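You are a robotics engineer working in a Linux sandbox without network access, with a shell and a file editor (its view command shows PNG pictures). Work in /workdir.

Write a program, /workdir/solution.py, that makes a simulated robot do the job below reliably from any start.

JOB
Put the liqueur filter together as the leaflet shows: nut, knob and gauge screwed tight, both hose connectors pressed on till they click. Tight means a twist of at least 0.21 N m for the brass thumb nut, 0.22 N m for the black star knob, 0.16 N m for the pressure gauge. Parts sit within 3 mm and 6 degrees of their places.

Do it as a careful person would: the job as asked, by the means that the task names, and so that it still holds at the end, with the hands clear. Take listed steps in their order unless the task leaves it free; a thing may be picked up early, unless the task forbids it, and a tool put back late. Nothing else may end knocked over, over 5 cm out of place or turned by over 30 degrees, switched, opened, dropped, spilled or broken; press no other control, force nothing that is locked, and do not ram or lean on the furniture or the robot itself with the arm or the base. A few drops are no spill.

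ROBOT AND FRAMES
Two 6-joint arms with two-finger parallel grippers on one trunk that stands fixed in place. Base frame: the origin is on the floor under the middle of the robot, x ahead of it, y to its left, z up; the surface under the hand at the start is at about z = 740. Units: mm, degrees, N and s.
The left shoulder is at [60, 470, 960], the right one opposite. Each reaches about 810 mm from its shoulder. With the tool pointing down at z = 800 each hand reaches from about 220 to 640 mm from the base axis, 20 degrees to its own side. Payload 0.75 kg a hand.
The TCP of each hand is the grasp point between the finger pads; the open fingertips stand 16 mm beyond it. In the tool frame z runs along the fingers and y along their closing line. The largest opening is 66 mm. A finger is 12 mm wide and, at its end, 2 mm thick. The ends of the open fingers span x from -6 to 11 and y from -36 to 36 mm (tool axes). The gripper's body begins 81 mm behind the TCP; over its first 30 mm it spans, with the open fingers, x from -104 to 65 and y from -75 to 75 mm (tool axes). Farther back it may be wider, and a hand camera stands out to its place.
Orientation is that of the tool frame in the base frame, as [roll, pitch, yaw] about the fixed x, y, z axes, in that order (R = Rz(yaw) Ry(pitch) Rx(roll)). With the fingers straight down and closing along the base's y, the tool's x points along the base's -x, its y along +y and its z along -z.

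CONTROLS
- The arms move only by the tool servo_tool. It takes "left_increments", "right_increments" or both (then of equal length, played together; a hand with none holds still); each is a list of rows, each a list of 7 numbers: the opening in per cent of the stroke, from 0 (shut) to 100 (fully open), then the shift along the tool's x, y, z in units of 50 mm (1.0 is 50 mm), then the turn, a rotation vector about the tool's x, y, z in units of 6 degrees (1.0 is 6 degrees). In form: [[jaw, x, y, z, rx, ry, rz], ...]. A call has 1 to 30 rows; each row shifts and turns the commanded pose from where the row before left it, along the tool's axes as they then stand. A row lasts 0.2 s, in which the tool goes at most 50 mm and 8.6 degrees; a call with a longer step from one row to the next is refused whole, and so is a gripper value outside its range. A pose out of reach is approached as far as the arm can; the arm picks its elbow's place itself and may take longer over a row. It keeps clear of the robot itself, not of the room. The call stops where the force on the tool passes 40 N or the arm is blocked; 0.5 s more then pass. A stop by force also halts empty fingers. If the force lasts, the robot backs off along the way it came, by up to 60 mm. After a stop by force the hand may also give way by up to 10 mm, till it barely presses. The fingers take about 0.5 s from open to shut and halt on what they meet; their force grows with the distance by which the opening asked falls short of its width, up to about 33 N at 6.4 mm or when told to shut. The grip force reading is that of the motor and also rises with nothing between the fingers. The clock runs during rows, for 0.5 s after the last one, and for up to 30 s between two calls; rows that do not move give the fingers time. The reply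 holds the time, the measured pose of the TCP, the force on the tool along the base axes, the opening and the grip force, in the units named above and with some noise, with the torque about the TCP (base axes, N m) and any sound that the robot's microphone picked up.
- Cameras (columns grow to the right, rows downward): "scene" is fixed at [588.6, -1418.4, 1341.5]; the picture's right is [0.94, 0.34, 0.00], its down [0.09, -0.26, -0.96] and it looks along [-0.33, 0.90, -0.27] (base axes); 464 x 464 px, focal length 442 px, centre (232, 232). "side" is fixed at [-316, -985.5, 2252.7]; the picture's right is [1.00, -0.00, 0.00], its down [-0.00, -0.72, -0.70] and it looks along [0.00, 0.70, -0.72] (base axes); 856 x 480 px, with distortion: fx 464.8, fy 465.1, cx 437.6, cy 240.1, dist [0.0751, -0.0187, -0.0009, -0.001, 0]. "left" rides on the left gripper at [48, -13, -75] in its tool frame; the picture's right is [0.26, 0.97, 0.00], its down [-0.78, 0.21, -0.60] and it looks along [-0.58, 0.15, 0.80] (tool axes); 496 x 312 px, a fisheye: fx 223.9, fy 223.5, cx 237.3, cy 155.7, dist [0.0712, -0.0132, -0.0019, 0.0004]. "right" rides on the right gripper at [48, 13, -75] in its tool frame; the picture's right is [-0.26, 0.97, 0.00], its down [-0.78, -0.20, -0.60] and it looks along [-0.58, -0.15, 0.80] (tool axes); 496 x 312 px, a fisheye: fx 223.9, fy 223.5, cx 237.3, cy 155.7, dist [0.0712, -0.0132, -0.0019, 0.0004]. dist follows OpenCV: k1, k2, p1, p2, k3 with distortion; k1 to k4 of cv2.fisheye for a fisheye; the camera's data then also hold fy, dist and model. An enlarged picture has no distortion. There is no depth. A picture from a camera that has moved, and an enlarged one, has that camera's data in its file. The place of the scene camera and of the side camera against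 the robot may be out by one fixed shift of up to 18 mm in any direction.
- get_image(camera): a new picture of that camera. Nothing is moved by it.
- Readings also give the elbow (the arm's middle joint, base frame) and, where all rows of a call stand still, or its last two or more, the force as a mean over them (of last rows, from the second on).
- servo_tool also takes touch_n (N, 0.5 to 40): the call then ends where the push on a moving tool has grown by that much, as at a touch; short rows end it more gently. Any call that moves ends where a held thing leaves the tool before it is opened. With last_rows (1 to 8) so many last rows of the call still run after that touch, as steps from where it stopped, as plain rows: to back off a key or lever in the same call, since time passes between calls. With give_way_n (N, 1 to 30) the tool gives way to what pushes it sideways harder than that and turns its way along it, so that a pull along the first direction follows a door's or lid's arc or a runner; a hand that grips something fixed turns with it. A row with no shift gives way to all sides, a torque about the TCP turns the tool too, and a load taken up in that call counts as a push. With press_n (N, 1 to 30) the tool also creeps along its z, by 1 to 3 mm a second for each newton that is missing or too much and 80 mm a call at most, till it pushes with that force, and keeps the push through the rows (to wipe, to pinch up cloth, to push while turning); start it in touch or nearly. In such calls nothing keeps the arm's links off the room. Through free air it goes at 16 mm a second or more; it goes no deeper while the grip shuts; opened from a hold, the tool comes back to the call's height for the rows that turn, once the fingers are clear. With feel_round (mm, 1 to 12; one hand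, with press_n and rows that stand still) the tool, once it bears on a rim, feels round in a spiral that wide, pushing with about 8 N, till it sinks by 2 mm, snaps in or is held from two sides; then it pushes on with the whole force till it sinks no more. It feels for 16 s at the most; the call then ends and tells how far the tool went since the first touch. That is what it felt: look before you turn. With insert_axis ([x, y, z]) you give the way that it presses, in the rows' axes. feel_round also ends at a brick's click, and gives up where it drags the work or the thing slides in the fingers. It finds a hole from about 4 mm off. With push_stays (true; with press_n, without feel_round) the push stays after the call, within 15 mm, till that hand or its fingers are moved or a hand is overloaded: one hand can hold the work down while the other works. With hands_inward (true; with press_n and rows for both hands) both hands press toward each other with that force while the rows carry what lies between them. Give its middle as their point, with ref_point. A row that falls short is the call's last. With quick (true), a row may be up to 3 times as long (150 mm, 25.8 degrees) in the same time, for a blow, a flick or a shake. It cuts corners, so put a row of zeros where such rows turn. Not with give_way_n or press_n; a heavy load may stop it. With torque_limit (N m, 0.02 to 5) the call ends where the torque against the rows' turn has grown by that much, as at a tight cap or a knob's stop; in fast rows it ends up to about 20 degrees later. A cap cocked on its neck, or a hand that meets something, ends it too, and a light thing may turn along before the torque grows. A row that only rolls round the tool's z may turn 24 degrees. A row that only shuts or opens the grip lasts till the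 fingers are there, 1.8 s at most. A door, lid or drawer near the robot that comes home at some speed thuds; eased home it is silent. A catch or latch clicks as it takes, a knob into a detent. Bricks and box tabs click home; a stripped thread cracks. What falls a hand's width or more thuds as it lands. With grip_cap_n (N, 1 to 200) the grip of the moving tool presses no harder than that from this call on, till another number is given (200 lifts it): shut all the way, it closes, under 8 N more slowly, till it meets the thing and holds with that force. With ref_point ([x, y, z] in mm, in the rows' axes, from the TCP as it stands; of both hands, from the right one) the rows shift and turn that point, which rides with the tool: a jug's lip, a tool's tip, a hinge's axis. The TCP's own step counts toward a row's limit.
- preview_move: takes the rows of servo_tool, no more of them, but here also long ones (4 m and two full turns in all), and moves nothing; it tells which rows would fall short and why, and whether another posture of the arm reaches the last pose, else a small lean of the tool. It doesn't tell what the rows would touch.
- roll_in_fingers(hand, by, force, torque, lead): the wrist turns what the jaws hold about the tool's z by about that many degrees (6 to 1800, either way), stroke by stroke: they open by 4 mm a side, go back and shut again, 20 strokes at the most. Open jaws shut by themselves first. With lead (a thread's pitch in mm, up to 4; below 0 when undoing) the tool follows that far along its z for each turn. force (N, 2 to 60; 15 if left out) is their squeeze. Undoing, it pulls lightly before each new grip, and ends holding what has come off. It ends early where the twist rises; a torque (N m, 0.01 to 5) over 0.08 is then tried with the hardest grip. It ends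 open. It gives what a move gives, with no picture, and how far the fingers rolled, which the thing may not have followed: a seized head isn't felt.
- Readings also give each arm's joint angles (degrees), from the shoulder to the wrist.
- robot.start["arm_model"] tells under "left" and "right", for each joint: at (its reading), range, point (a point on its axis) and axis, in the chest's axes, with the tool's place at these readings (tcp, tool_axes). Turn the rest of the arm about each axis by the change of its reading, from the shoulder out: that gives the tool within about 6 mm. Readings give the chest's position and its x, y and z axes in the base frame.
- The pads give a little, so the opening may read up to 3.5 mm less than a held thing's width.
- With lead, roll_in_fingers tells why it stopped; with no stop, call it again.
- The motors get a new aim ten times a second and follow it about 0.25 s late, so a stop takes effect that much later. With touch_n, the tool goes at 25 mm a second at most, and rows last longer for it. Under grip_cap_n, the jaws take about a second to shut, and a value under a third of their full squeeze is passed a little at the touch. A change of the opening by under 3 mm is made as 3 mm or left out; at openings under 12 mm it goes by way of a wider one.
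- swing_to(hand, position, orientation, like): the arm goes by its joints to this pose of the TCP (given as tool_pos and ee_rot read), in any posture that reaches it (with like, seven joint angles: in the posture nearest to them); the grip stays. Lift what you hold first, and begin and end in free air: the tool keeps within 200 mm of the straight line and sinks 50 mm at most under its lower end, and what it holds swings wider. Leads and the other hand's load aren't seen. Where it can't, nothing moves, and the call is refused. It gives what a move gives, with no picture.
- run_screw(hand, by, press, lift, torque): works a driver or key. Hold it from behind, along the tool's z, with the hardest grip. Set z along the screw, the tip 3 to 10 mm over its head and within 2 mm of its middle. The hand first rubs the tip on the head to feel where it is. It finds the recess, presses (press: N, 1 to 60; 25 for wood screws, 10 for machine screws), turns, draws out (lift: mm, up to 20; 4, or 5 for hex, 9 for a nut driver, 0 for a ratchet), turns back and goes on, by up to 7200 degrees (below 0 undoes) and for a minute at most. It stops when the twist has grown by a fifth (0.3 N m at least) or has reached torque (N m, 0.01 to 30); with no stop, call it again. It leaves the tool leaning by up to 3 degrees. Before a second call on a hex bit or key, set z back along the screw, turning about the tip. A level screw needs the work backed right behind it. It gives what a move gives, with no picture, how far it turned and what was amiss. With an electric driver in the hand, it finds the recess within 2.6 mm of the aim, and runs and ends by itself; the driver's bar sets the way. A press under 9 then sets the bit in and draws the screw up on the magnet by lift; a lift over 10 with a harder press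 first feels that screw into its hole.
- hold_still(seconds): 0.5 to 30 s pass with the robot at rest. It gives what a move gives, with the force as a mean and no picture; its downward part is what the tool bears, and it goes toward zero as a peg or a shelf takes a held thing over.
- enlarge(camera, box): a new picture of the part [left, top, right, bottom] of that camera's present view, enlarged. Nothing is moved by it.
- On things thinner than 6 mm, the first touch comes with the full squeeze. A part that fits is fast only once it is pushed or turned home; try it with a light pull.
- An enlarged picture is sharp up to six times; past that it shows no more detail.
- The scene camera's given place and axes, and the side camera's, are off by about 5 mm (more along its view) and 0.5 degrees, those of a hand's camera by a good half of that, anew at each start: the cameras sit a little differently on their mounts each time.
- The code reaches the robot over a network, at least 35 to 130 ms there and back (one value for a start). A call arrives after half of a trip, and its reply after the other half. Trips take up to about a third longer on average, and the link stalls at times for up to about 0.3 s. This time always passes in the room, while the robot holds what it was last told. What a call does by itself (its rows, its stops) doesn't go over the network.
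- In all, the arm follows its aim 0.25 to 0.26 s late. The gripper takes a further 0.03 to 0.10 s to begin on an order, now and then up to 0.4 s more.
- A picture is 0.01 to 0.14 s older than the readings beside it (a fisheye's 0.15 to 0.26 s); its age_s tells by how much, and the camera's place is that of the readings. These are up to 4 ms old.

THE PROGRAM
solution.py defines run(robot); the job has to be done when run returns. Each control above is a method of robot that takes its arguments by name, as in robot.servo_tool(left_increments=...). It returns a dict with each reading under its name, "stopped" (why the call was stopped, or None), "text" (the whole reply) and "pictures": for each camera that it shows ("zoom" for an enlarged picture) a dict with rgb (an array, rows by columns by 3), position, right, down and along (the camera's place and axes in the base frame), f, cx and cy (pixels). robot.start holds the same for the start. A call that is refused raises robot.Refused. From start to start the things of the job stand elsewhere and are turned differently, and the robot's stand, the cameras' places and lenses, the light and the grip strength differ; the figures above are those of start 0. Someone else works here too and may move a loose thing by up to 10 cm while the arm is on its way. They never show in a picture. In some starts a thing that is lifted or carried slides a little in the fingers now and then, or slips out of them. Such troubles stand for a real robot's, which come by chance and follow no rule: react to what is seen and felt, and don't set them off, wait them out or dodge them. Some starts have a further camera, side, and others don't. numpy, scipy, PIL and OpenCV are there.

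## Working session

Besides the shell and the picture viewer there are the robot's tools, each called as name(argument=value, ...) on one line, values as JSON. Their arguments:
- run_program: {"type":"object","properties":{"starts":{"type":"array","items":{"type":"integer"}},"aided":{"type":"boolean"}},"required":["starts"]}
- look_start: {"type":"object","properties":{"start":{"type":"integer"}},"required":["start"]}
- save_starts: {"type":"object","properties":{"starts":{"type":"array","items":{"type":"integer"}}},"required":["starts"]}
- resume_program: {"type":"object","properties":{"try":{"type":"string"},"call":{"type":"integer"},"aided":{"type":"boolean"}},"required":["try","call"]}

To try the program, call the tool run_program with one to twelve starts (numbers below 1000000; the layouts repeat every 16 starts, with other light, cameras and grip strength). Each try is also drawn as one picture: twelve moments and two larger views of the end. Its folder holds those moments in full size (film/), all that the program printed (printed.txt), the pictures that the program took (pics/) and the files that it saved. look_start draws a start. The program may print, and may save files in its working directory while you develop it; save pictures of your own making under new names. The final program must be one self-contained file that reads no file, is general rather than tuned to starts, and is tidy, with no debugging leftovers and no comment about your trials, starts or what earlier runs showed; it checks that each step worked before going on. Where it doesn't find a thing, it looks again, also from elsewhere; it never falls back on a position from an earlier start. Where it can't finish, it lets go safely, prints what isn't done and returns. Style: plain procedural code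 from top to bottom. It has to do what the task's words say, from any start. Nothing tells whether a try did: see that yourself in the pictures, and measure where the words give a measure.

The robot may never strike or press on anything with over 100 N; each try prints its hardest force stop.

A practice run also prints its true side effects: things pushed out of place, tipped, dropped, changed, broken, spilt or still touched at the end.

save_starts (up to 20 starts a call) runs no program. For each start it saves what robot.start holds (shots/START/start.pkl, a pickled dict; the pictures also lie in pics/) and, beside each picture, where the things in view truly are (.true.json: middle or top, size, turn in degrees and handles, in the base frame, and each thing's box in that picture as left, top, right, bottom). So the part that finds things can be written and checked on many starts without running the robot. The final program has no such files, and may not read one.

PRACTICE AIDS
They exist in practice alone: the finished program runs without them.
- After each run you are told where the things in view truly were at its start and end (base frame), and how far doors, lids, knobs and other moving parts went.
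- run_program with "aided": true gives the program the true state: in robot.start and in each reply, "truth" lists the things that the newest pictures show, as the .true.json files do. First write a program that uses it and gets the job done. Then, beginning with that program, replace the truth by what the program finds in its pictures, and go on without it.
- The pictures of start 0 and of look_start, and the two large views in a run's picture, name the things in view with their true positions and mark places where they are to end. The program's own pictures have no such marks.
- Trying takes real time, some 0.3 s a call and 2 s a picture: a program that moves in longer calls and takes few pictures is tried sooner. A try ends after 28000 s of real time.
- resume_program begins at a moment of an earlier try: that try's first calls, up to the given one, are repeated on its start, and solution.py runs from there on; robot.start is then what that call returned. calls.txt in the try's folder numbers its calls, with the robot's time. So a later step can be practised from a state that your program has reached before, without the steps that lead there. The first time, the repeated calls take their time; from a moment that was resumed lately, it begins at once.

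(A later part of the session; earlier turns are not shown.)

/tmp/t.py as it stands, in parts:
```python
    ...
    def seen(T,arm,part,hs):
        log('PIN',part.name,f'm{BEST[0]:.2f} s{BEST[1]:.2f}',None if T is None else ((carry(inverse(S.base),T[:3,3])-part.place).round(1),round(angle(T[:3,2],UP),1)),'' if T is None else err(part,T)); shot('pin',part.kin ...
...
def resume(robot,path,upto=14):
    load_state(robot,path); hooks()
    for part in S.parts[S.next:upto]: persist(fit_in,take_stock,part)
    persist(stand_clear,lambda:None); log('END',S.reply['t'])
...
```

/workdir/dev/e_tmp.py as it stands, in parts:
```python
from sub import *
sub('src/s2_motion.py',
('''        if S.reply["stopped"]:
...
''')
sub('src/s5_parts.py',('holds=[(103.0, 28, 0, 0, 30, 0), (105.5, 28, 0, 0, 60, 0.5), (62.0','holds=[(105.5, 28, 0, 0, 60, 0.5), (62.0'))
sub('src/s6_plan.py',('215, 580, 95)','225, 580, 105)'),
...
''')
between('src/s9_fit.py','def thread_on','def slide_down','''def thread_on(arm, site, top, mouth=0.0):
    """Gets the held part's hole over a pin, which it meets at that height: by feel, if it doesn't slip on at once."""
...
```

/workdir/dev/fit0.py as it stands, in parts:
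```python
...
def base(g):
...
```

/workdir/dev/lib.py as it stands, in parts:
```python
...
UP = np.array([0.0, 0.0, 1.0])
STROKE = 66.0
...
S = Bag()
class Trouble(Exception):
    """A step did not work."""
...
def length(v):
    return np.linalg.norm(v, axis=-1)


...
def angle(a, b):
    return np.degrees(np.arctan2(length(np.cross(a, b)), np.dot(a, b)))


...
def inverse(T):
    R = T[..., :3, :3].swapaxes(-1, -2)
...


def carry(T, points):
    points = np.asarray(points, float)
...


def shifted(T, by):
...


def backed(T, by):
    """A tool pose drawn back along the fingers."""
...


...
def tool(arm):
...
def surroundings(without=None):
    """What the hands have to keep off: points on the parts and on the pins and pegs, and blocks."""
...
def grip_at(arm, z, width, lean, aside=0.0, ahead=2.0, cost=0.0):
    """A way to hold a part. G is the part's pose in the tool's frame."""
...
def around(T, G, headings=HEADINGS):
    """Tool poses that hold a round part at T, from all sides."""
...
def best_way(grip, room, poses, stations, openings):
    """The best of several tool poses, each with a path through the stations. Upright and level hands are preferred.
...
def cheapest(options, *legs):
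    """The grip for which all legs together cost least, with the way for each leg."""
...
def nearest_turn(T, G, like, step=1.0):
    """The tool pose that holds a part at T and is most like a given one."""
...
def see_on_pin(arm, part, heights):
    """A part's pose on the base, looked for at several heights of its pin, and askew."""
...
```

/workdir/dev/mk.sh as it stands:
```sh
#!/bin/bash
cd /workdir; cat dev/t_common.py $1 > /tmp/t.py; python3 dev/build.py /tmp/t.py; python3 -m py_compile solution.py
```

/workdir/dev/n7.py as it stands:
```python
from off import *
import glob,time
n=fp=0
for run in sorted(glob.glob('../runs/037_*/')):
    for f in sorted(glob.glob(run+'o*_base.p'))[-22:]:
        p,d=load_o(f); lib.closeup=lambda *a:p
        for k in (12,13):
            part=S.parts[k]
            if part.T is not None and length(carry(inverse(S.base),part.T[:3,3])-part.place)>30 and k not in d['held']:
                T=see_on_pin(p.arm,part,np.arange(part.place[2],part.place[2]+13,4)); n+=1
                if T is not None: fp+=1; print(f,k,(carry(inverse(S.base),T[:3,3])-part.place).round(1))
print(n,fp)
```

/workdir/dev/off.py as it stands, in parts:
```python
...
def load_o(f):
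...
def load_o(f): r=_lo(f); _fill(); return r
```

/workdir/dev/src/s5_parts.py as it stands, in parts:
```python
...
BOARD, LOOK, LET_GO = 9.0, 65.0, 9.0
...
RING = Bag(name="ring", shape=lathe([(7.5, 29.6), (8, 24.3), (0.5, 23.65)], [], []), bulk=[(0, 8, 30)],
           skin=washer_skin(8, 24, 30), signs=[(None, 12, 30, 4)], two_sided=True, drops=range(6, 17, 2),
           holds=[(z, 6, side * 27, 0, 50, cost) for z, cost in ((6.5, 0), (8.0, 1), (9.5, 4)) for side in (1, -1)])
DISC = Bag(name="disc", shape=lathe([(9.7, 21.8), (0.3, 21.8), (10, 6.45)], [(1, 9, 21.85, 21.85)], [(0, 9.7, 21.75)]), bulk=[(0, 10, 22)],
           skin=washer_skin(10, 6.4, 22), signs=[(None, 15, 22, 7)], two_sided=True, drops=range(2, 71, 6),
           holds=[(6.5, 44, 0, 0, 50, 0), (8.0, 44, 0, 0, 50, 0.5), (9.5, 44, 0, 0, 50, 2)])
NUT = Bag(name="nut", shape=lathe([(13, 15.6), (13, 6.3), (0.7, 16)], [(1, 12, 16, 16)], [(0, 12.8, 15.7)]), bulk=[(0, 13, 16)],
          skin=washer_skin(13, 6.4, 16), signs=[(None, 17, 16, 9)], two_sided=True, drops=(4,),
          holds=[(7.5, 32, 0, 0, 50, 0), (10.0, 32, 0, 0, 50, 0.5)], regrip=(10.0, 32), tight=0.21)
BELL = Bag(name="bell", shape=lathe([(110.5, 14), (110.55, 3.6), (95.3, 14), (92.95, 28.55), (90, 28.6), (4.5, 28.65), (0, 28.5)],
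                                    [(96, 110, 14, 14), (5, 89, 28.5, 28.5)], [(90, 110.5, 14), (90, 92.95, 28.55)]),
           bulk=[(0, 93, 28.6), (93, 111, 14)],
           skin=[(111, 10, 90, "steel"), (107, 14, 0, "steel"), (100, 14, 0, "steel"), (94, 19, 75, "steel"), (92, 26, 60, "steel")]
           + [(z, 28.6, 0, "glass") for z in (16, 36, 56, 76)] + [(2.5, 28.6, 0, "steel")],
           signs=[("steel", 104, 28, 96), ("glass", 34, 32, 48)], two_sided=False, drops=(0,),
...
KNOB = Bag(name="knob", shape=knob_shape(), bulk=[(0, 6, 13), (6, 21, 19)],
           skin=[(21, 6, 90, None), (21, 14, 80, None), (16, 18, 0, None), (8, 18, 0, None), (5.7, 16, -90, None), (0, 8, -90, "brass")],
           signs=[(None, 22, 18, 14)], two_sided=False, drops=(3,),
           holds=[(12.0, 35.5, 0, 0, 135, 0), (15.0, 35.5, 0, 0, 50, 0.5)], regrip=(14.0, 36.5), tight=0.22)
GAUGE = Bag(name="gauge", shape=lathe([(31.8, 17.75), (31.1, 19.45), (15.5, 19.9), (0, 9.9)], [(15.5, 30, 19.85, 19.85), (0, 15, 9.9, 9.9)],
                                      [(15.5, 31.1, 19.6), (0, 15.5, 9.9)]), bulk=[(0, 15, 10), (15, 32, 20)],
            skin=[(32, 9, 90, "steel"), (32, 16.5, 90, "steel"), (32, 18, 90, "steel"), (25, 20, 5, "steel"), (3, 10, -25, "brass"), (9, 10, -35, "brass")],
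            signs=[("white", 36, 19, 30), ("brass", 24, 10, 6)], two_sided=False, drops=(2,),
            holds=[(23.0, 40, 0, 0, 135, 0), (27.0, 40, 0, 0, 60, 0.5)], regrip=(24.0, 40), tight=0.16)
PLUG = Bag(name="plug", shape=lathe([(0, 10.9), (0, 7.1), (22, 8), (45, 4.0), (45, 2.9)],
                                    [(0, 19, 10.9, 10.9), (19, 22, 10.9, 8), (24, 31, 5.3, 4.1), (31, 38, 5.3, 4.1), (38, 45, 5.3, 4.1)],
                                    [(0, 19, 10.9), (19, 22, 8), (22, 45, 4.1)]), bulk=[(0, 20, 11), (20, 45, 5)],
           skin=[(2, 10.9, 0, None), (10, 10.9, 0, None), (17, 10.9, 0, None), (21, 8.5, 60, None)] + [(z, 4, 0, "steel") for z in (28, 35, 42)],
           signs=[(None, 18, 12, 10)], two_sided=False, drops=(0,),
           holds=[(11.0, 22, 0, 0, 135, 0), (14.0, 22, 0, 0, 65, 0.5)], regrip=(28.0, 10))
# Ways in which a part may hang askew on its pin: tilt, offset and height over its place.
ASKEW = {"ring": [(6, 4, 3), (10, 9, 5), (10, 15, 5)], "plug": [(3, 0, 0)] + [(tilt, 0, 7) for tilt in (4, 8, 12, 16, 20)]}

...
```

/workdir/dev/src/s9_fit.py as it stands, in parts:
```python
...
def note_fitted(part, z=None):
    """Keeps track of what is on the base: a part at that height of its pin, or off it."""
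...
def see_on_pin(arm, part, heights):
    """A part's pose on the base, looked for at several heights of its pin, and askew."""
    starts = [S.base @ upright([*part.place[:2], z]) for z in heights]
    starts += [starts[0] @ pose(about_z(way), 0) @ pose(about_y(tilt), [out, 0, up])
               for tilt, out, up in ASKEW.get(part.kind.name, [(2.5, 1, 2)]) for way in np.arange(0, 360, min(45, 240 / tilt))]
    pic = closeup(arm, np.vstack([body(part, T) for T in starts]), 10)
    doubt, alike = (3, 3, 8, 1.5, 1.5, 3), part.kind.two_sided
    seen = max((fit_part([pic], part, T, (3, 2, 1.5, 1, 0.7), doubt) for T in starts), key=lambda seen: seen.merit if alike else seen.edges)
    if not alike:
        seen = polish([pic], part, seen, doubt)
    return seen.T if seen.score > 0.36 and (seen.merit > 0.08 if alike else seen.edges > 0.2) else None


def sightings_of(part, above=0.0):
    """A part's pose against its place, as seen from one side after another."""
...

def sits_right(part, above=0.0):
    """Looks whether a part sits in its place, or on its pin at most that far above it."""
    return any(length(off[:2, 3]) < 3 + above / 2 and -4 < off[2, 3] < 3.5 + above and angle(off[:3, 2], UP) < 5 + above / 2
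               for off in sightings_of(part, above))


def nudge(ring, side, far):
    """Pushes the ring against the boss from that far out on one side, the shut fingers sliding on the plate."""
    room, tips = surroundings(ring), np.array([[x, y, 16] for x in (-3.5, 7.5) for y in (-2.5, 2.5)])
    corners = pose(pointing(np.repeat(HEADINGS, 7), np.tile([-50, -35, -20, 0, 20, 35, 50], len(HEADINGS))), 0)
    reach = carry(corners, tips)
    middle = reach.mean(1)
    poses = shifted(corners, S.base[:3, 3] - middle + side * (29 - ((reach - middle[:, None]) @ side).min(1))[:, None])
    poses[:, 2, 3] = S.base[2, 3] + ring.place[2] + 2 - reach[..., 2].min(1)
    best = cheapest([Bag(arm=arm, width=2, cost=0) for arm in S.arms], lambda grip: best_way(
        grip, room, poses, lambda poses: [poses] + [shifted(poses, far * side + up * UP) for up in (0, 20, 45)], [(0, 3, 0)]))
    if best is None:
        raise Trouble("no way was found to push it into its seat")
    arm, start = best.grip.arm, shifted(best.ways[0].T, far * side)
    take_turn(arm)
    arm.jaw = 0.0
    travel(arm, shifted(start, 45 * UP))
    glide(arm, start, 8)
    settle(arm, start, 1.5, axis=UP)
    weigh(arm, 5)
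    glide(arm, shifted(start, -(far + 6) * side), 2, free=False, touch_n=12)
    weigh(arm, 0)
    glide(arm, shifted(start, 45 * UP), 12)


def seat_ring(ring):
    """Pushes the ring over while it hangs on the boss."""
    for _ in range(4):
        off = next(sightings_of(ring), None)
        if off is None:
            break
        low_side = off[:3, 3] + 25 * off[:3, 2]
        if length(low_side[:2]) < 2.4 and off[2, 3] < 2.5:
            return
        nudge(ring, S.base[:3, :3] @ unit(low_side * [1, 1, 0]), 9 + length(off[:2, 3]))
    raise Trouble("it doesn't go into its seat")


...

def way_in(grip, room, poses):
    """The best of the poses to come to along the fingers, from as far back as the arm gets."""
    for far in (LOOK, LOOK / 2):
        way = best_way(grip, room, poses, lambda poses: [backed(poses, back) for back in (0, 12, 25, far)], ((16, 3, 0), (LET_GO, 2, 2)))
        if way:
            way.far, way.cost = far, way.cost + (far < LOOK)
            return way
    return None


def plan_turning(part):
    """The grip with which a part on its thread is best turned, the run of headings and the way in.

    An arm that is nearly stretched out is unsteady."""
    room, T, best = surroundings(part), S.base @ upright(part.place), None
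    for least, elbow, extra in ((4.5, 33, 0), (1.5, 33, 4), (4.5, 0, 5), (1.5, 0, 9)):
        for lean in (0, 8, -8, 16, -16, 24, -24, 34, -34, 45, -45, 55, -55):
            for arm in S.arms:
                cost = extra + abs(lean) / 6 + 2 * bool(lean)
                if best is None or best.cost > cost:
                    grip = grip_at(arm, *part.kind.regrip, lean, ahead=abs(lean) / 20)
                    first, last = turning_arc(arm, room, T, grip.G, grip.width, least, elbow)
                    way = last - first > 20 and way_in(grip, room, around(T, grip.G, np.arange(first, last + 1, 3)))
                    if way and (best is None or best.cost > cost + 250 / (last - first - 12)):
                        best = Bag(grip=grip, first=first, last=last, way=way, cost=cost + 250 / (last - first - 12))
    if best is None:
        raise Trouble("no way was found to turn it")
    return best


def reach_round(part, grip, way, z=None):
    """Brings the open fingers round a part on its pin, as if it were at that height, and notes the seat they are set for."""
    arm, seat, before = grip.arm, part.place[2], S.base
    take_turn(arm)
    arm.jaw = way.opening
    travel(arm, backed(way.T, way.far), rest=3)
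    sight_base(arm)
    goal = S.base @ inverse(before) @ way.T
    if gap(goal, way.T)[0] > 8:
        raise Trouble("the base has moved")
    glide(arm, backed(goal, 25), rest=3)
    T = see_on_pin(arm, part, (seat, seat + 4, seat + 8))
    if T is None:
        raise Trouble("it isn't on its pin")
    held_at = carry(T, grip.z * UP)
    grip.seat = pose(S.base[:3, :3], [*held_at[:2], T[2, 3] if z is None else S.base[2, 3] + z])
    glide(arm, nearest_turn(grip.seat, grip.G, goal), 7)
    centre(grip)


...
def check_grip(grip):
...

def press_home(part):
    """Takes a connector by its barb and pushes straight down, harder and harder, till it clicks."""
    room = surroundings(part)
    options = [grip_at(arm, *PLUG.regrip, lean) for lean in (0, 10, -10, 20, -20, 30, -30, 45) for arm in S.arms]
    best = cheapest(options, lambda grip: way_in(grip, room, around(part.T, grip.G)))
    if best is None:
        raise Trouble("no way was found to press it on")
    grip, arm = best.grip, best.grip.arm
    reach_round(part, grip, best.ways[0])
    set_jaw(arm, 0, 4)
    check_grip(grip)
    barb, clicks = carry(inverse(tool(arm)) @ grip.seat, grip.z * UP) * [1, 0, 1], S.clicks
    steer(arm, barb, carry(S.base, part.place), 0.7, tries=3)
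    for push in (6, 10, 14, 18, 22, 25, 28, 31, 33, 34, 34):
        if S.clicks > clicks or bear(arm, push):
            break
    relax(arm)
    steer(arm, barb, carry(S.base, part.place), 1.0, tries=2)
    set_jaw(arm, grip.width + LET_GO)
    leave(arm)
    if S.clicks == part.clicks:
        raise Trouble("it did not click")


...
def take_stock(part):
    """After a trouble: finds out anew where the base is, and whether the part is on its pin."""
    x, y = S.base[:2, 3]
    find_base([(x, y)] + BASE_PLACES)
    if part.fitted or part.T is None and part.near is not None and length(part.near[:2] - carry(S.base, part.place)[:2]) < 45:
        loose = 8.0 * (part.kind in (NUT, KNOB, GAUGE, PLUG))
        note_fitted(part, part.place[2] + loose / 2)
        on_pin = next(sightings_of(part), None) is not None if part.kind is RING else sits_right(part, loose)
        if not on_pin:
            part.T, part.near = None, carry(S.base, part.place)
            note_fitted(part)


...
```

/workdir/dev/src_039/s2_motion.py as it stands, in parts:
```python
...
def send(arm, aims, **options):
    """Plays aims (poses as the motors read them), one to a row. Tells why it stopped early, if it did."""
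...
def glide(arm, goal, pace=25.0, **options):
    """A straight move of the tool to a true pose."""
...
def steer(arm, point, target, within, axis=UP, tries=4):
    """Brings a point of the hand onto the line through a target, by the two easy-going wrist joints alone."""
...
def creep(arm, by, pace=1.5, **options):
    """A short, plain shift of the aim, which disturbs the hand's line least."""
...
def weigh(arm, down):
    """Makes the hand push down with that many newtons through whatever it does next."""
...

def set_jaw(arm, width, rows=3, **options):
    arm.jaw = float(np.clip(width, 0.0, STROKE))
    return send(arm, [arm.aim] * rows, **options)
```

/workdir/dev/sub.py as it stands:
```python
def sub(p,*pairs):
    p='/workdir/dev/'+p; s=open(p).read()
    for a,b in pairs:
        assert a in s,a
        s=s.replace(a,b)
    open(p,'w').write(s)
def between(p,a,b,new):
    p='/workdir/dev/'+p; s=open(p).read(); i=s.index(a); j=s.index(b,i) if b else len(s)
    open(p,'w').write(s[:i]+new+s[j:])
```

View /workdir/dev/v.png

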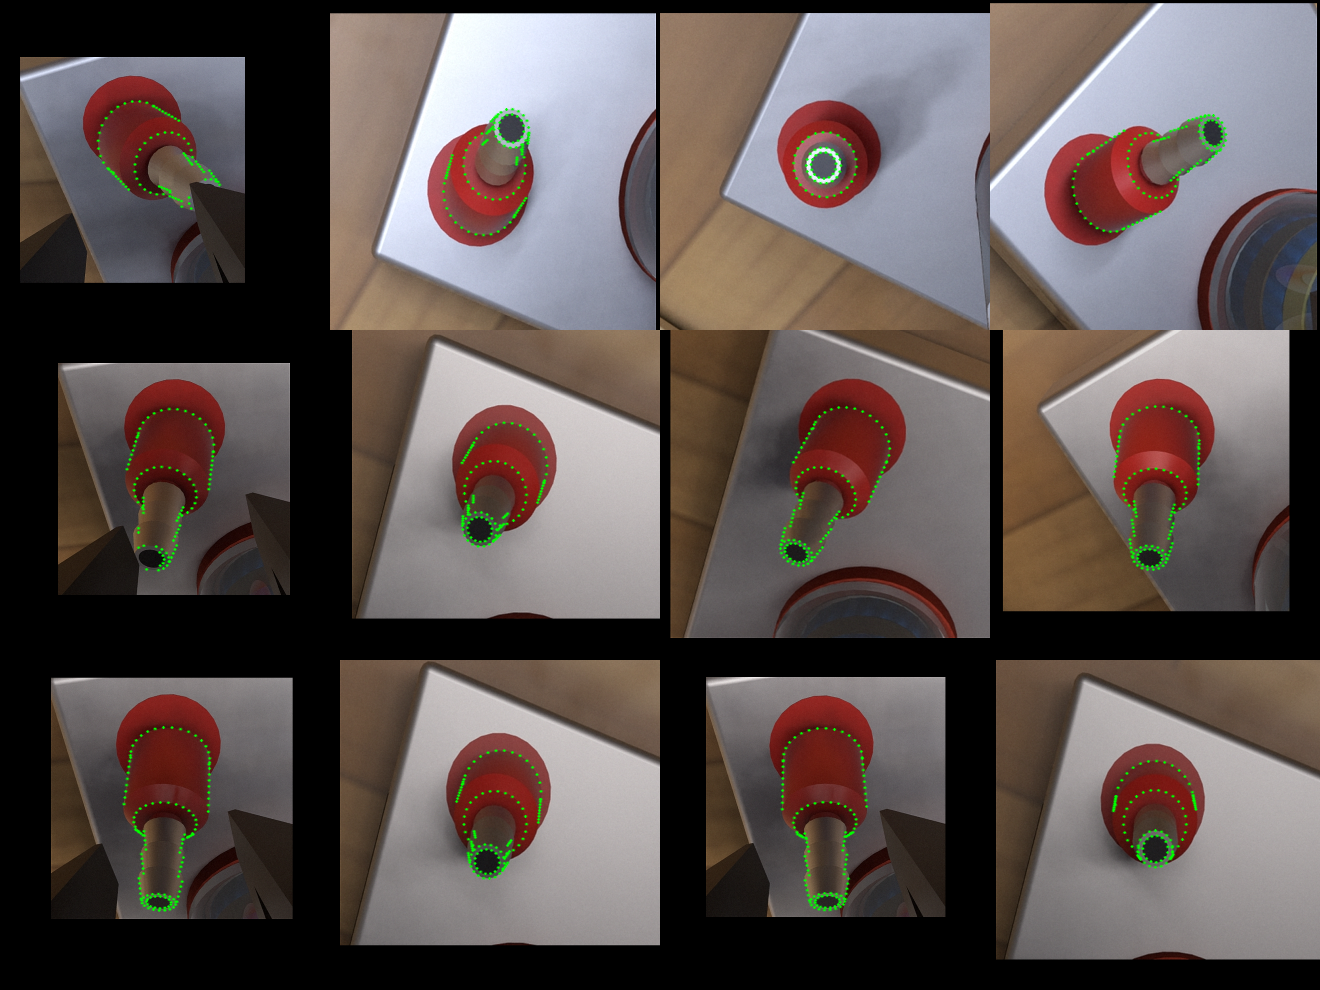

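```bash
cd /workdir/dev; grep -n "set_jaw(" src/*.py | grep "=" | grep -v "^src/s2" ; cat > /tmp/e5.py <<'E'
import sys; sys.path.insert(0,'/workdir/dev')
from sub import *
sub('src/s5_parts.py',("[(tilt, 0, 7) for tilt in (4, 8, 12, 16, 20)]","[(tilt, 0, 6 + tilt / 8) for tilt in range(4, 29, 4)]"))
sub('src/s2_motion.py',("""def set_jaw(arm, width, rows=3, **options):
    arm.jaw = float(np.clip(width, 0.0, STROKE))
    return send(arm, [arm.aim] * rows, **options)""","""def set_jaw(arm, width, rows=3, squeeze=200):
    arm.jaw = float(np.clip(width, 0.0, STROKE))
    send(arm, [arm.aim] * rows, grip_cap_n=squeeze)"""))
between('src/s9_fit.py','def sits_right(','def nudge(','''def sighting_of(part, above=0.0):
    return next(sightings_of(part, above), None)


def sits_right(part):
    return any(length(off[:2, 3]) < 3 and -4 < off[2, 3] < 3.5 and angle(off[:3, 2], UP) < 5 for off in sightings_of(part))


''')
between('src/s9_fit.py','def way_in(','def plan_turning(','''def way_in(grip, room, poses, onward=0 * UP):
    """The best of the poses to come to along the fingers, from as far back as the arm gets, and to go onward from."""
    for far in (LOOK, LOOK / 2):
        way = best_way(grip, room, poses, lambda poses: [backed(poses, back) for back in (0, 12, 25, far)] + [shifted(poses, onward)],
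                       ((16 + 1.2 * length(onward), 3, 0), (LET_GO + length(onward), 2, 2)))
        if way:
            way.far, way.cost = far, way.cost + (far < LOOK)
            return way
    return None


''')
sub('src/s9_fit.py',
 ("        off = next(sightings_of(ring), None)\n","        off = sighting_of(ring)\n"),
 ("    glide(arm, backed(goal, 25), rest=3)\n","    glide(arm, backed(goal, 28), rest=3)\n"),
 ("""    glide(arm, nearest_turn(grip.seat, grip.G, goal), 7)
""","""    goal = nearest_turn(grip.seat, grip.G, goal)
    if abs(carry(inverse(tool(arm)), held_at)[1]) > 3:
        glide(arm, backed(goal, 28), 7)
    glide(arm, goal, 7)
"""))
between('src/s9_fit.py','def press_home(','    for push in','''def set_upright(grip, foot):
    """Draws a lightly held connector's barb over its nipple. Gives the barb's place in the hand."""
    arm = grip.arm
    set_jaw(arm, 0, 5, squeeze=8)
    check_grip(grip)
    barb = carry(inverse(tool(arm)) @ grip.seat, grip.z * UP) * [1, 0, 1]
    weigh(arm, 4)
    for _ in range(4):
        miss = (foot - carry(tool(arm), barb)) * [1, 1, 0]
        if length(miss) > 2 and length(arm.force[:2]) < 12:
            creep(arm, miss)
    steer(arm, barb, foot, 0.7, tries=3)
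    return barb


def press_home(part):
    """Takes a connector by its barb and pushes straight down, harder and harder, till it clicks."""
    off = sighting_of(part, 8)
    if off is None:
        raise Trouble("it isn't on its pin")
    room, askew = surroundings(part), S.base[:3, :2] @ carry(off, PLUG.regrip[0] * UP)[:2]
    options = [grip_at(arm, *PLUG.regrip, lean) for lean in (0, 10, -10, 20, -20, 30, -30, 45) for arm in S.arms]
    best = cheapest(options, lambda grip: way_in(grip, room, around(shifted(part.T, askew), grip.G), -askew))
    if best is None:
        raise Trouble("no way was found to press it on")
    grip, arm = best.grip, best.grip.arm
    reach_round(part, grip, best.ways[0])
    clicks, foot = S.clicks, carry(S.base, part.place)
    barb = set_upright(grip, foot)
    set_jaw(arm, 0)
''')
sub('src/s9_fit.py',
 ("    steer(arm, barb, carry(S.base, part.place), 1.0, tries=2)\n","    steer(arm, barb, foot, 1.0, tries=2)\n"),
 ("""        loose = 8.0 * (part.kind in (NUT, KNOB, GAUGE, PLUG))
        note_fitted(part, part.place[2] + loose / 2)
        on_pin = next(sightings_of(part), None) is not None if part.kind is RING else sits_right(part, loose)
""","""        loose = part.kind not in (DISC, BELL)
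        note_fitted(part, part.place[2] + 4 * loose)
        on_pin = sighting_of(part, 8) is not None if loose else sits_right(part)
"""))
E
python3 /tmp/e5.py; cd ..; python3 dev/build.py; cat > dev/t_res.py <<'E'
def run(robot): resume(robot,'039_start163/state_on12.pkl' if robot.start['t']>1700 else '039_start166/state_on12.pkl',upto=14)
E
dev/mk.sh dev/t_res.py; cd dev; python3 n7.py
```

```text
../runs/037_start145/o0571_base.p 13 [-0.9 -0.4  7.9]
../runs/037_start145/o0698_base.p 12 [ 0.3 -0.5  6.5]
../runs/037_start145/o0732_base.p 13 [-0.5 -3.  10.5]
../runs/037_start147/o0415_base.p 12 [ 0.6  2.2 11. ]
../runs/037_start147/o1168_base.p 12 [ 1.5 -0.8  6.1]
../runs/037_start147/o1912_base.p 13 [ 2.2  0.4 -2.6]
../runs/037_start148/o1172_base.p 13 [ 0.5 -0.7  9. ]
../runs/037_start148/o1192_base.p 13 [ 0.2 -1.   7.7]
../runs/037_start149/o0379_base.p 12 [ 1.4  0.2 10.2]
../runs/037_start150/o0698_base.p 12 [-3.4  3.  15.5]
../runs/037_start150/o0714_base.p 13 [0.3 0.1 8.7]
../runs/037_start150/o1146_base.p 13 [-0. -0.  8.]
../runs/037_start152/o0364_base.p 12 [ 2.8 -1.9 12.6]
../runs/037_start152/o1005_base.p 12 [-0.3 -1.6  5.8]
../runs/037_start152/o1020_base.p 13 [-0.9  0.3 14.5]
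../runs/037_start153/o0655_base.p 12 [-1.2 -1.6  8.5]
../runs/037_start153/o0959_base.p 13 [6.6 0.7 8.8]
../runs/037_start153/o1259_base.p 12 [ 2.6 -1.7  8.7]
../runs/037_start154/o0373_base.p 13 [ 0.5 -0.5 10.7]
../runs/037_start154/o1033_base.p 12 [-0.5  1.1  7.9]
../runs/037_start155/o0413_base.p 12 [ 0.5 -0.9 12.3]
../runs/037_start155/o0737_base.p 12 [ 3.6 -2.3  9.3]
../runs/037_start156/o0361_base.p 13 [ 0.2  0.5 12.1]
../runs/037_start156/o0397_base.p 13 [-0.  -0.   9.1]
../runs/037_start156/o0545_base.p 12 [0.7 0.6 8.4]
../runs/037_start156/o1056_base.p 12 [10.4  0.8 11.9]
../runs/037_start158/o0575_base.p 12 [ 3.5 -0.   8.7]
../runs/037_start158/o1140_base.p 12 [ 0.4 -0.7  7.8]
../runs/037_start158/o1156_base.p 13 [-0.5  0.   0.2]
../runs/037_start159/o0555_base.p 13 [-0.3  1.6  7.9]
../runs/037_start159/o0697_base.p 13 [ 2.3  1.3 10.9]
../runs/037_start159/o0939_base.p 12 [ 5.3 -0.4  8.6]
../runs/037_start159/o0956_base.p 13 [ 2.7 -1.9  9.7]
../runs/037_start159/o1003_base.p 13 [ 0.3 -0.1  7.9]
412 34
```

```bash
cd /workdir; awk '/DONE 12/{f=1} f' runs/039_start171/log.txt | tail -32 | cut -c1-150; grep -B22 -A3 "pressure gauge.*GONE" runs/039_start163/log.txt | cut -c1-160
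```

```text
  1173 1950s r glide<rise<let_go r5 T[ 72.8 -29.6  88.6] F[ 2.  5. -2.] Tz0.02 w30.6  
STATE on13 call 1173
  1174 1955s r travel<park<take_turn r21 T[119.1 498.8 265.8] F[-2.  0. -1.] Tz0.02 w30.6  
  1175 1960s l travel<reach_round<press_home r19 T[ 74.4 -38.9 128.6] F[-2.  3.  0.] Tz0.04 w26.4  
BASE (array([455.8, -12.9, 740.6]), np.float64(174.7), array([ 0., -0.])) []
  1177 1961s l glide<reach_round<press_home r5 T[ 68.6 -28.2  99. ] F[-2.  2.  0.] Tz-0.03 w26.4  
PIN blue hose connector m0.09 s0.28 (array([0. , 0.2, 8.3]), np.float64(1.1)) 
  1179 1963s l glide<reach_round<press_home r7 T[ 68.  -28.6  74.1] F[-1.  2.  1.] Tz0.03 w26.4  
  1180 1964s l steer<settle<centre r2 T[ 65.5 -27.5  74. ] F[-0. -0.  1.] Tz0.05 w26.4  
  1181 1965s l steer<settle<centre r2 T[ 66.8 -28.4  73.4] F[-2.  2.  1.] Tz0.00 w26.4  
  1182 1967s l set_jaw<press_home<fit_in r4 T[ 66.9 -28.   73.4] F[-2.  2.  1.] Tz0.02 w9.4  
  1183 1968s l steer<press_home<fit_in r2 T[ 66.9 -28.   73.4] F[-2.  2.  2.] Tz0.02 w9.4  
  1184 1969s l steer<press_home<fit_in r2 T[ 66.9 -28.   73.4] F[-3.  2.  2.] Tz0.03 w9.4  
  1185 1970s l steer<press_home<fit_in r2 T[ 67.  -28.1  73.4] F[-2.  1.  2.] Tz0.03 w9.2  
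  1186 1971s l bear<press_home<fit_in r5 T[ 66.9 -28.   73.3] F[-1.  2.  5.] Tz-0.04 w9.2  
  1187 1973s l bear<press_home<fit_in r5 T[ 66.7 -28.2  71.5] F[ 1. -2.  7.] Tz-0.04 w9.2  
  1188 1974s l bear<press_home<fit_in r5 T[ 66.6 -28.4  70.2] F[ 1. -0. 11.] Tz-0.03 w9.2  
  1189 1976s l bear<press_home<fit_in r5 T[ 66.5 -28.5  69. ] F[ 1. -1. 16.] Tz-0.01 w9.2  
  1190 1978s l bear<press_home<fit_in r5 T[ 67.1 -30.   65.6] F[ 2. -3. 18.] Tz-0.07 w9.2  {'heard': 'snap'}
  1191 1980s l bear<relax<press_home r10 T[ 67.  -30.   65.7] F[-1.  2.  0.] Tz-0.03 w9.2  
  1192 1982s l bear<relax<press_home r4 T[ 67.  -30.   65.7] F[-2.  1.  4.] Tz-0.01 w9.2  
  1193 1982s l steer<press_home<fit_in r2 T[ 66.9 -30.   65.7] F[-3.  2.  2.] Tz-0.01 w9.2  
  1194 1984s l steer<press_home<fit_in r2 T[ 66.8 -30.   65.7] F[-2.  2.  0.] Tz0.02 w9.2  
  1195 1985s l set_jaw<press_home<fit_in r3 T[ 65.8 -28.7  66. ] F[-1.  1.  1.] Tz-0.01 w19.2  
  1196 1987s l glide<leave<press_home r7 T[ 68.5 -30.8 120.6] F[-0. -1. -2.] Tz-0.04 w19.2  
BASE (array([455.8, -13. , 740.3]), np.float64(174.7), array([ 0., -0.])) []
PIN blue hose connector m0.21 s0.58 (array([0. , 0. , 1.5]), np.float64(3.7)) 
DONE 13 blue hose connector 1987
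STATE 14 call 1199
  1200 1989s l glide<leave<free_hands r6 T[ 74.9 -37.3 186.4] F[-0. -0. -1.] Tz0.01 w19.2  
  1201 1993s l travel<park<stand_clear r16 T[ 212.3 -492.8  273.9] F[ 2. -0.  2.] Tz-0.05 w19.2  
END 1992.9
  727 1236s r travel<close_in<take r12 T[  83.5 -275.3  105.4] F[2. 0. 1.] Tz0.06 w59.7  
LOOK pressure gauge m0.50 s0.72 moved[-0.9  0.6  0.6] 
  729 1238s r glide<close_in<take r5 T[  79.5 -276.1   65.9] F[1. 0. 1.] Tz0.04 w59.7  
LOOK pressure gauge m0.53 s0.76 moved[-0.1 -0.2 -0.1] 
  731 1240s r glide<close_in<take r7 T[  79.8 -277.1   46.2] F[1. 0. 1.] Tz0.05 w59.7  
  732 1241s r settle<close_in<take r3 T[  79.  -277.8   43.7] F[-5. -2.  1.] Tz-0.02 w59.7  
  733 1242s r steer<settle<close_in r2 T[  81.9 -276.6   44.2] F[1. 0. 1.] Tz-0.08 w59.7  
  734 1243s r steer<settle<close_in r2 T[  80.6 -276.5   43.5] F[1. 0. 1.] Tz0.02 w59.7  
  735 1245s r set_jaw<take<deliver r4 T[  80.3 -276.6   43.5] F[-1. -1.  1.] Tz-0.07 w38.3  
  736 1247s r glide<take<deliver r7 P[  79.2 -278.1   16.7] F[ 2.  0. -3.] Tz0.01 w38.3  
  737 1248s r glide<rise<lift_clear r6 P[  77.5 -277.9   53.7] F[-0.  0. -3.] Tz-0.05 w38.3  
HAND True m0.38 s0.77 G[ 2.7  0.2 17.8] ax[-0.1   0.01 -0.99] 
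  739 1252s r travel<put_down<deliver r15 P[-125.7  -13.2   48.5] F[-1. -2.  0.] Tz-0.01 w38.3  
  740 1254s r glide<put_down<deliver r6 P[-127.5   -6.6    7.9] F[-1. -2.  0.] Tz0.01 w38.3  
  741 1256s r glide<lower<put_down r8 P[-127.1   -8.6   -0.6] F[-2. -3.  4.] Tz-0.02 w38.3  
  742 1258s r set_jaw<let_go<put_down r3 T[-126.    -9.1   31.5] F[-2. -3.  1.] Tz-0.02 w48.2  
  743 1259s r glide<rise<let_go r6 T[-127.4  -10.3   74.5] F[-0. -0. -2.] Tz0.04 w48.2  
PLAN pressure gauge left lean 30.0 z23.0 open 60 cost 2.5 stop None
  744 1264s r travel<park<take_turn r14 T[-264.4 -394.   273.9] F[ 2. -0.  1.] Tz0.05 w48.2  
  745 1269s l travel<close_in<take r23 T[-163.6   11.8   94. ] F[-1.  4.  0.] Tz0.01 w59.7  
LOOK pressure gauge m0.53 s0.78 moved[ 0.9  0.8 -0.4] 
  747 1271s l glide<close_in<take r6 T[-135.4    0.4   53. ] F[-2.  5.  2.] Tz-0.05 w59.7  
LOOK pressure gauge m0.14 s0.31 GONE
  749 1274s l glide<close_in<take r6 T[-153.2   17.7   86.4] F[ 2. -4. -1.] Tz0.01 w59.7  
  750 1279s l travel<park<take_turn r20 T[-65.6 579.1 273.7] F[2. 0. 1.] Tz-0.06 w59.7  
  751 1282s r travel<look_down_on<look_round r14 T[-138.6  -31.8  292.1] F[-3. -3. -2.] Tz-0.01 w48.2  
```

```bash
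cd /workdir; r=runs/039_start163; python3 dev/mont.py 3 496 $r/o0746_look.jpg $r/o0748_look.jpg; grep -A30 "pressure gauge.*GONE" runs/039_start163/log.txt | grep -v "^  " | cut -c1-160; awk '/pressure gauge.*GONE/{f=1} f' runs/039_start163/log.txt | grep -E "^(PLAN|LOOK|PUT|TURN)" | head -20 | cut -c1-170
```

```text
LOOK pressure gauge m0.14 s0.31 GONE
FOUND pressure gauge [ 334. -126.  758.] [0.4  0.78 0.48]
PLAN pressure gauge left lean 35.0 z23.0 open 60 cost 2.8 stop None
LOOK pressure gauge m0.50 s0.78 moved[ 0.6  0.2 -1.6] 
LOOK pressure gauge m0.51 s0.80 moved[-0.   0.  -0.1] 
HAND True m0.46 s0.88 G[ 5.3 -0.1 17.5] ax[-0.56  0.   -0.83] 
BASE (array([473.1, -57.9, 740.2]), np.float64(11.5), array([0., 0.])) []
HAND True m0.48 s0.91 G[ 5.3 -0.1 17.6] ax[-0.56  0.01 -0.82] 
LOOK pressure gauge m0.14 s0.31 GONE
PLAN pressure gauge left lean 35.0 z23.0 open 60 cost 2.8 stop None
LOOK pressure gauge m0.50 s0.78 moved[ 0.6  0.2 -1.6] 
LOOK pressure gauge m0.51 s0.80 moved[-0.   0.  -0.1] 
PUT True 29.8 drop 2
TURN left 45 615.0 657.0
PLAN red hose connector right lean 50.0 z11.0 open 42 cost 7.3 stop None
LOOK red hose connector m0.59 s0.79 moved[ 3.1 -2.4 -0.7] 
LOOK red hose connector m0.62 s0.84 moved[-0.  -0.2  0.3] 
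PUT True 30.4 drop 0
```

View /workdir/dev/v.png

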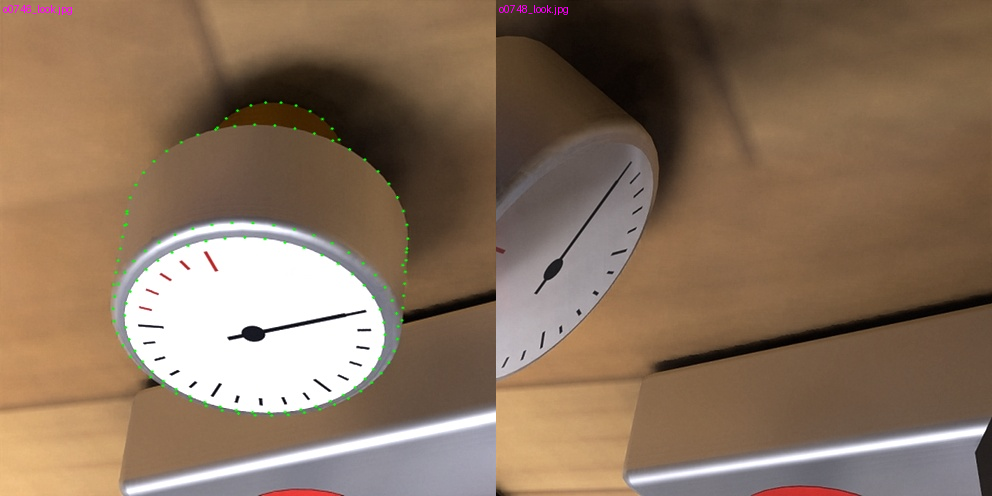

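```bash
cd /workdir/dev; cat > n9.py <<'E'
from off import *
import glob,time,re
from multiprocessing import Pool
def one(a):
    f,k,present=a
    p,d=load_o(f); lib.closeup=lambda *a:p; part=S.parts[k]; R=[]
    if not present and not (part.T is not None and length(carry(inverse(S.base),part.T[:3,3])-part.place)>30 and k not in d['held']): return None
    f0=lib.polish
    def fp(*a): R.append(f0(*a)); return R[-1]
    lib.polish=fp; T=see_on_pin(p.arm,part,np.arange(part.place[2],part.place[2]+13,4)); lib.polish=f0
    b=R[-1]; c=[t for t in d['truth'] if t['name']==part.name]
    return dict(f=f,k=k,present=present,m=b.merit,s=b.score,e=b.edges,n=b.count,off=carry(inverse(S.base),b.T[:3,3])-part.place,tilt=angle(b.T[:3,2],UP),true=c and (c[0]['centre'][2]-788.6,c[0]['tilt']))
J=[]
for run in sorted(glob.glob('../runs/03[579]_*/')):
    L=[l for l in open(run+'log.txt') if l.startswith('PIN')]; F=sorted(glob.glob(run+'o*_pin.p'))
    if len(L)==len(F): J+=[(f,12 if 'red' in l else 13,True) for f,l in zip(F,L) if 'connector' in l]
    J+=[(f,k,False) for f in sorted(glob.glob(run+'o*_base.p'))[-22::2] for k in (12,13)]
import os; print(os.cpu_count(),len(J))
R=[r for r in Pool(4).map(one,J) if r]; pickle.dump(R,open('/tmp/plug.pkl','wb'))
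E
OMP_NUM_THREADS=1 timeout 560 python3 n9.py; python3 - <<'E'
import pickle,numpy as np
np.set_printoptions(precision=2,suppress=True,linewidth=200)
R=pickle.load(open('/tmp/plug.pkl','rb'))
for pr in (True,False):
    r=[x for x in R if x['present']==pr]; print(pr,len(r))
    for k in 'mse': print(k,np.percentile([x[k] for x in r],[0,1,5,25,50,75,95,99,100]))
for x in sorted([x for x in R if x['present']],key=lambda x:x['e'])[:10]: print(x['f'][8:],x['k'],'m%.2f s%.2f e%.2f'%(x['m'],x['s'],x['e']),x['off'],round(x['tilt']),x['true'])
print('mismatch')
for x in R:
    if x['present'] and x['true'] and (abs(x['tilt']-x['true'][1])>2.5 or abs(x['off'][2]-x['true'][0])>3): print(x['f'][8:],x['k'],'m%.2f s%.2f e%.2f'%(x['m'],x['s'],x['e']),x['off'],round(x['tilt']),x['true'])
E
```

```text
2 972
True 180
m [0.   0.   0.   0.14 0.19 0.25 0.37 0.46 0.5 ]
s [0.45 0.49 0.53 0.62 0.66 0.7  0.83 0.99 0.99]
e [0.36 0.44 0.47 0.57 0.63 0.66 0.71 0.73 0.75]
False 629
m [0.   0.   0.   0.01 0.06 0.1  0.16 0.21 0.27]
s [0.   0.   0.   0.2  0.26 0.32 0.43 0.63 0.92]
e [0.   0.   0.   0.14 0.2  0.24 0.33 0.4  0.47]
039_start179/o1289_pin.p 12 m0.08 s0.49 e0.36 [-0.83  0.44  0.88] 0 []
039_start163/o1372_pin.p 12 m0.10 s0.63 e0.42 [-0.45  0.62  9.25] 22 []
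039_start163/o1160_pin.p 12 m0.08 s0.61 e0.44 [0.21 0.52 9.1 ] 22 []
037_start149/o1369_pin.p 13 m0.19 s0.45 e0.44 [ 0.49 -0.58  2.12] 1 (0.39999999999997726, 1)
035_start70/o1153_pin.p 12 m0.14 s0.48 e0.45 [-0.38  0.14  1.15] 2 (0.39999999999997726, 2)
035_start131/o1741_pin.p 12 m0.14 s0.49 e0.47 [-0.43  0.36  0.34] 1 (0.39999999999997726, 0)
037_start145/o1339_pin.p 13 m0.27 s0.52 e0.47 [0.1  0.32 6.9 ] 7 (6.399999999999977, 7)
039_start163/o1432_pin.p 12 m0.36 s0.98 e0.47 [-0.36  1.05  8.6 ] 22 []
039_start163/o1271_pin.p 12 m0.37 s0.99 e0.47 [-0.38  0.65  8.38] 22 []
039_start163/o1170_pin.p 12 m0.36 s0.99 e0.47 [-0.5   0.6   8.52] 22 []
mismatch
```

```bash
cd /workdir/dev; cat > /tmp/e6.py <<'E'
import sys; sys.path.insert(0,'/workdir/dev')
from sub import *
sub('src/s9_fit.py',
 ("    return seen.T if seen.score > 0.36 and (seen.merit > 0.08 if alike else seen.edges > 0.2) else None\n",
  "    likely = seen.merit > 0.08 if alike else seen.edges > (0.34 if part.kind is PLUG else 0.2)\n    return seen.T if likely and seen.score > 0.36 else None\n"))
E
python3 /tmp/e6.py; cd ..; dev/mk.sh dev/t_res.py
```

```text
(no output)
```

resume_program(try="039_start163", call=1156)

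```text
start 163: the program ran to its end; ended at 1895 s after 87 calls; force stops 0; side effects: none; picture: runs/040_start163/film.png
truly, at the start (base frame, mm): filter base middle [469.0, -63.0, 819.0], turned 11.0 degrees; red seal ring middle [446.0, 215.0, 753.0], turned -90.0 degrees; blue spacer disc middle [534.0, 373.0, 745.0], turned 60.0 degrees; brown filter pad middle [535.0, 97.0, 754.0], turned -1.0 degrees; blue spacer disc middle [631.0, 108.0, 754.0], turned -132.0 degrees; yellow filter pad middle [610.0, 215.0, 754.0], turned -90.0 degrees; blue spacer disc middle [528.0, 215.0, 754.0], turned -90.0 degrees; white filter pad middle [520.0, 295.0, 754.0], turned 33.0 degrees; blue spacer disc middle [449.0, 117.0, 754.0], turned -102.0 degrees; clear filter bell middle [599.0, -240.0, 804.0], turned -89.0 degrees; brass thumb nut middle [498.0, -234.0, 755.0], turned 51.0 degrees; black star knob middle [529.0, -354.0, 759.0], turned -107.0 degrees; pressure gauge middle [601.0, -320.0, 765.0], turned -89.0 degrees; red hose connector middle [401.0, -289.0, 760.0], turned 53.0 degrees; blue hose connector middle [407.0, -339.0, 760.0], turned -41.0 degrees; disc board middle [528.0, 215.0, 744.0], turned -90.0 degrees
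truly, at the end (base frame, mm): filter base middle [468.0, -61.0, 819.0], turned 12.0 degrees; red seal ring middle [469.0, -61.0, 770.0], turned 93.0 degrees; blue spacer disc middle [468.0, -62.0, 837.0], turned -32.0 degrees; brown filter pad middle [467.0, -62.0, 787.0], turned 16.0 degrees; blue spacer disc middle [467.0, -61.0, 777.0], turned -172.0 degrees; yellow filter pad middle [468.0, -62.0, 807.0], turned -158.0 degrees; blue spacer disc middle [467.0, -61.0, 797.0], turned -148.0 degrees; white filter pad middle [468.0, -62.0, 827.0], turned 106.0 degrees; blue spacer disc middle [468.0, -61.0, 817.0], turned 121.0 degrees; clear filter bell middle [467.0, -62.0, 829.0], turned -119.0 degrees; brass thumb nut middle [468.0, -61.0, 848.0], turned 100.0 degrees; black star knob middle [468.0, -61.0, 895.0], turned -65.0 degrees; pressure gauge middle [526.0, -16.0, 782.0], turned 103.0 degrees; red hose connector middle [409.0, -103.0, 789.0], turned 134.0 degrees; blue hose connector middle [538.0, -75.0, 789.0], turned -71.0 degrees; fittings board middle [518.0, -281.0, 749.0], turned -89.0 degrees
```

resume_program(try="039_start166", call=959)

```text
start 166: the program ran to its end; ended at 1602 s after 90 calls; force stops 0; side effects: none; picture: runs/041_start166/film.png
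truly, at the start (base frame, mm): filter base middle [399.0, -15.0, 819.0], turned 1.0 degrees; red seal ring middle [349.0, 300.0, 752.0], turned -85.0 degrees; blue spacer disc middle [404.0, 442.0, 745.0], turned 136.0 degrees; brown filter pad middle [488.0, 199.0, 754.0], turned -17.0 degrees; blue spacer disc middle [555.0, 213.0, 754.0], turned -4.0 degrees; yellow filter pad middle [575.0, 284.0, 754.0], turned 132.0 degrees; blue spacer disc middle [494.0, 289.0, 754.0], turned 92.0 degrees; white filter pad middle [509.0, 445.0, 745.0], turned -39.0 degrees; blue spacer disc middle [382.0, 178.0, 754.0], turned -25.0 degrees; clear filter bell middle [293.0, -320.0, 769.0], turned -65.0 degrees; brass thumb nut middle [592.0, -275.0, 755.0], turned 18.0 degrees; black star knob middle [453.0, -281.0, 759.0], turned -67.0 degrees; pressure gauge middle [556.0, -196.0, 765.0], turned -33.0 degrees; red hose connector middle [574.0, -133.0, 753.0], turned 140.0 degrees; blue hose connector middle [500.0, -133.0, 753.0], turned 35.0 degrees; fittings board middle [478.0, -225.0, 749.0], turned -90.0 degrees
truly, at the end (base frame, mm): filter base middle [398.0, -14.0, 819.0], turned 2.0 degrees; red seal ring middle [398.0, -14.0, 770.0], turned 15.0 degrees; blue spacer disc middle [397.0, -14.0, 837.0], turned 79.0 degrees; brown filter pad middle [398.0, -14.0, 787.0], turned -111.0 degrees; blue spacer disc middle [397.0, -14.0, 797.0], turned -8.0 degrees; yellow filter pad middle [397.0, -14.0, 807.0], turned 78.0 degrees; blue spacer disc middle [397.0, -14.0, 817.0], turned -34.0 degrees; white filter pad middle [397.0, -14.0, 827.0], turned -132.0 degrees; blue spacer disc middle [397.0, -13.0, 777.0], turned -17.0 degrees; clear filter bell middle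 [398.0, -15.0, 829.0], turned 154.0 degrees; black star knob middle [398.0, -14.0, 895.0], turned -20.0 degrees; pressure gauge middle [462.0, 21.0, 782.0], turned 6.0 degrees; red hose connector middle [332.0, -45.0, 789.0], turned 5.0 degrees; blue hose connector middle [465.0, -39.0, 789.0], turned -106.0 degrees; disc board middle [478.0, 265.0, 744.0], turned -90.0 degrees; fittings board middle [478.0, -225.0, 749.0], turned -90.0 degrees
```

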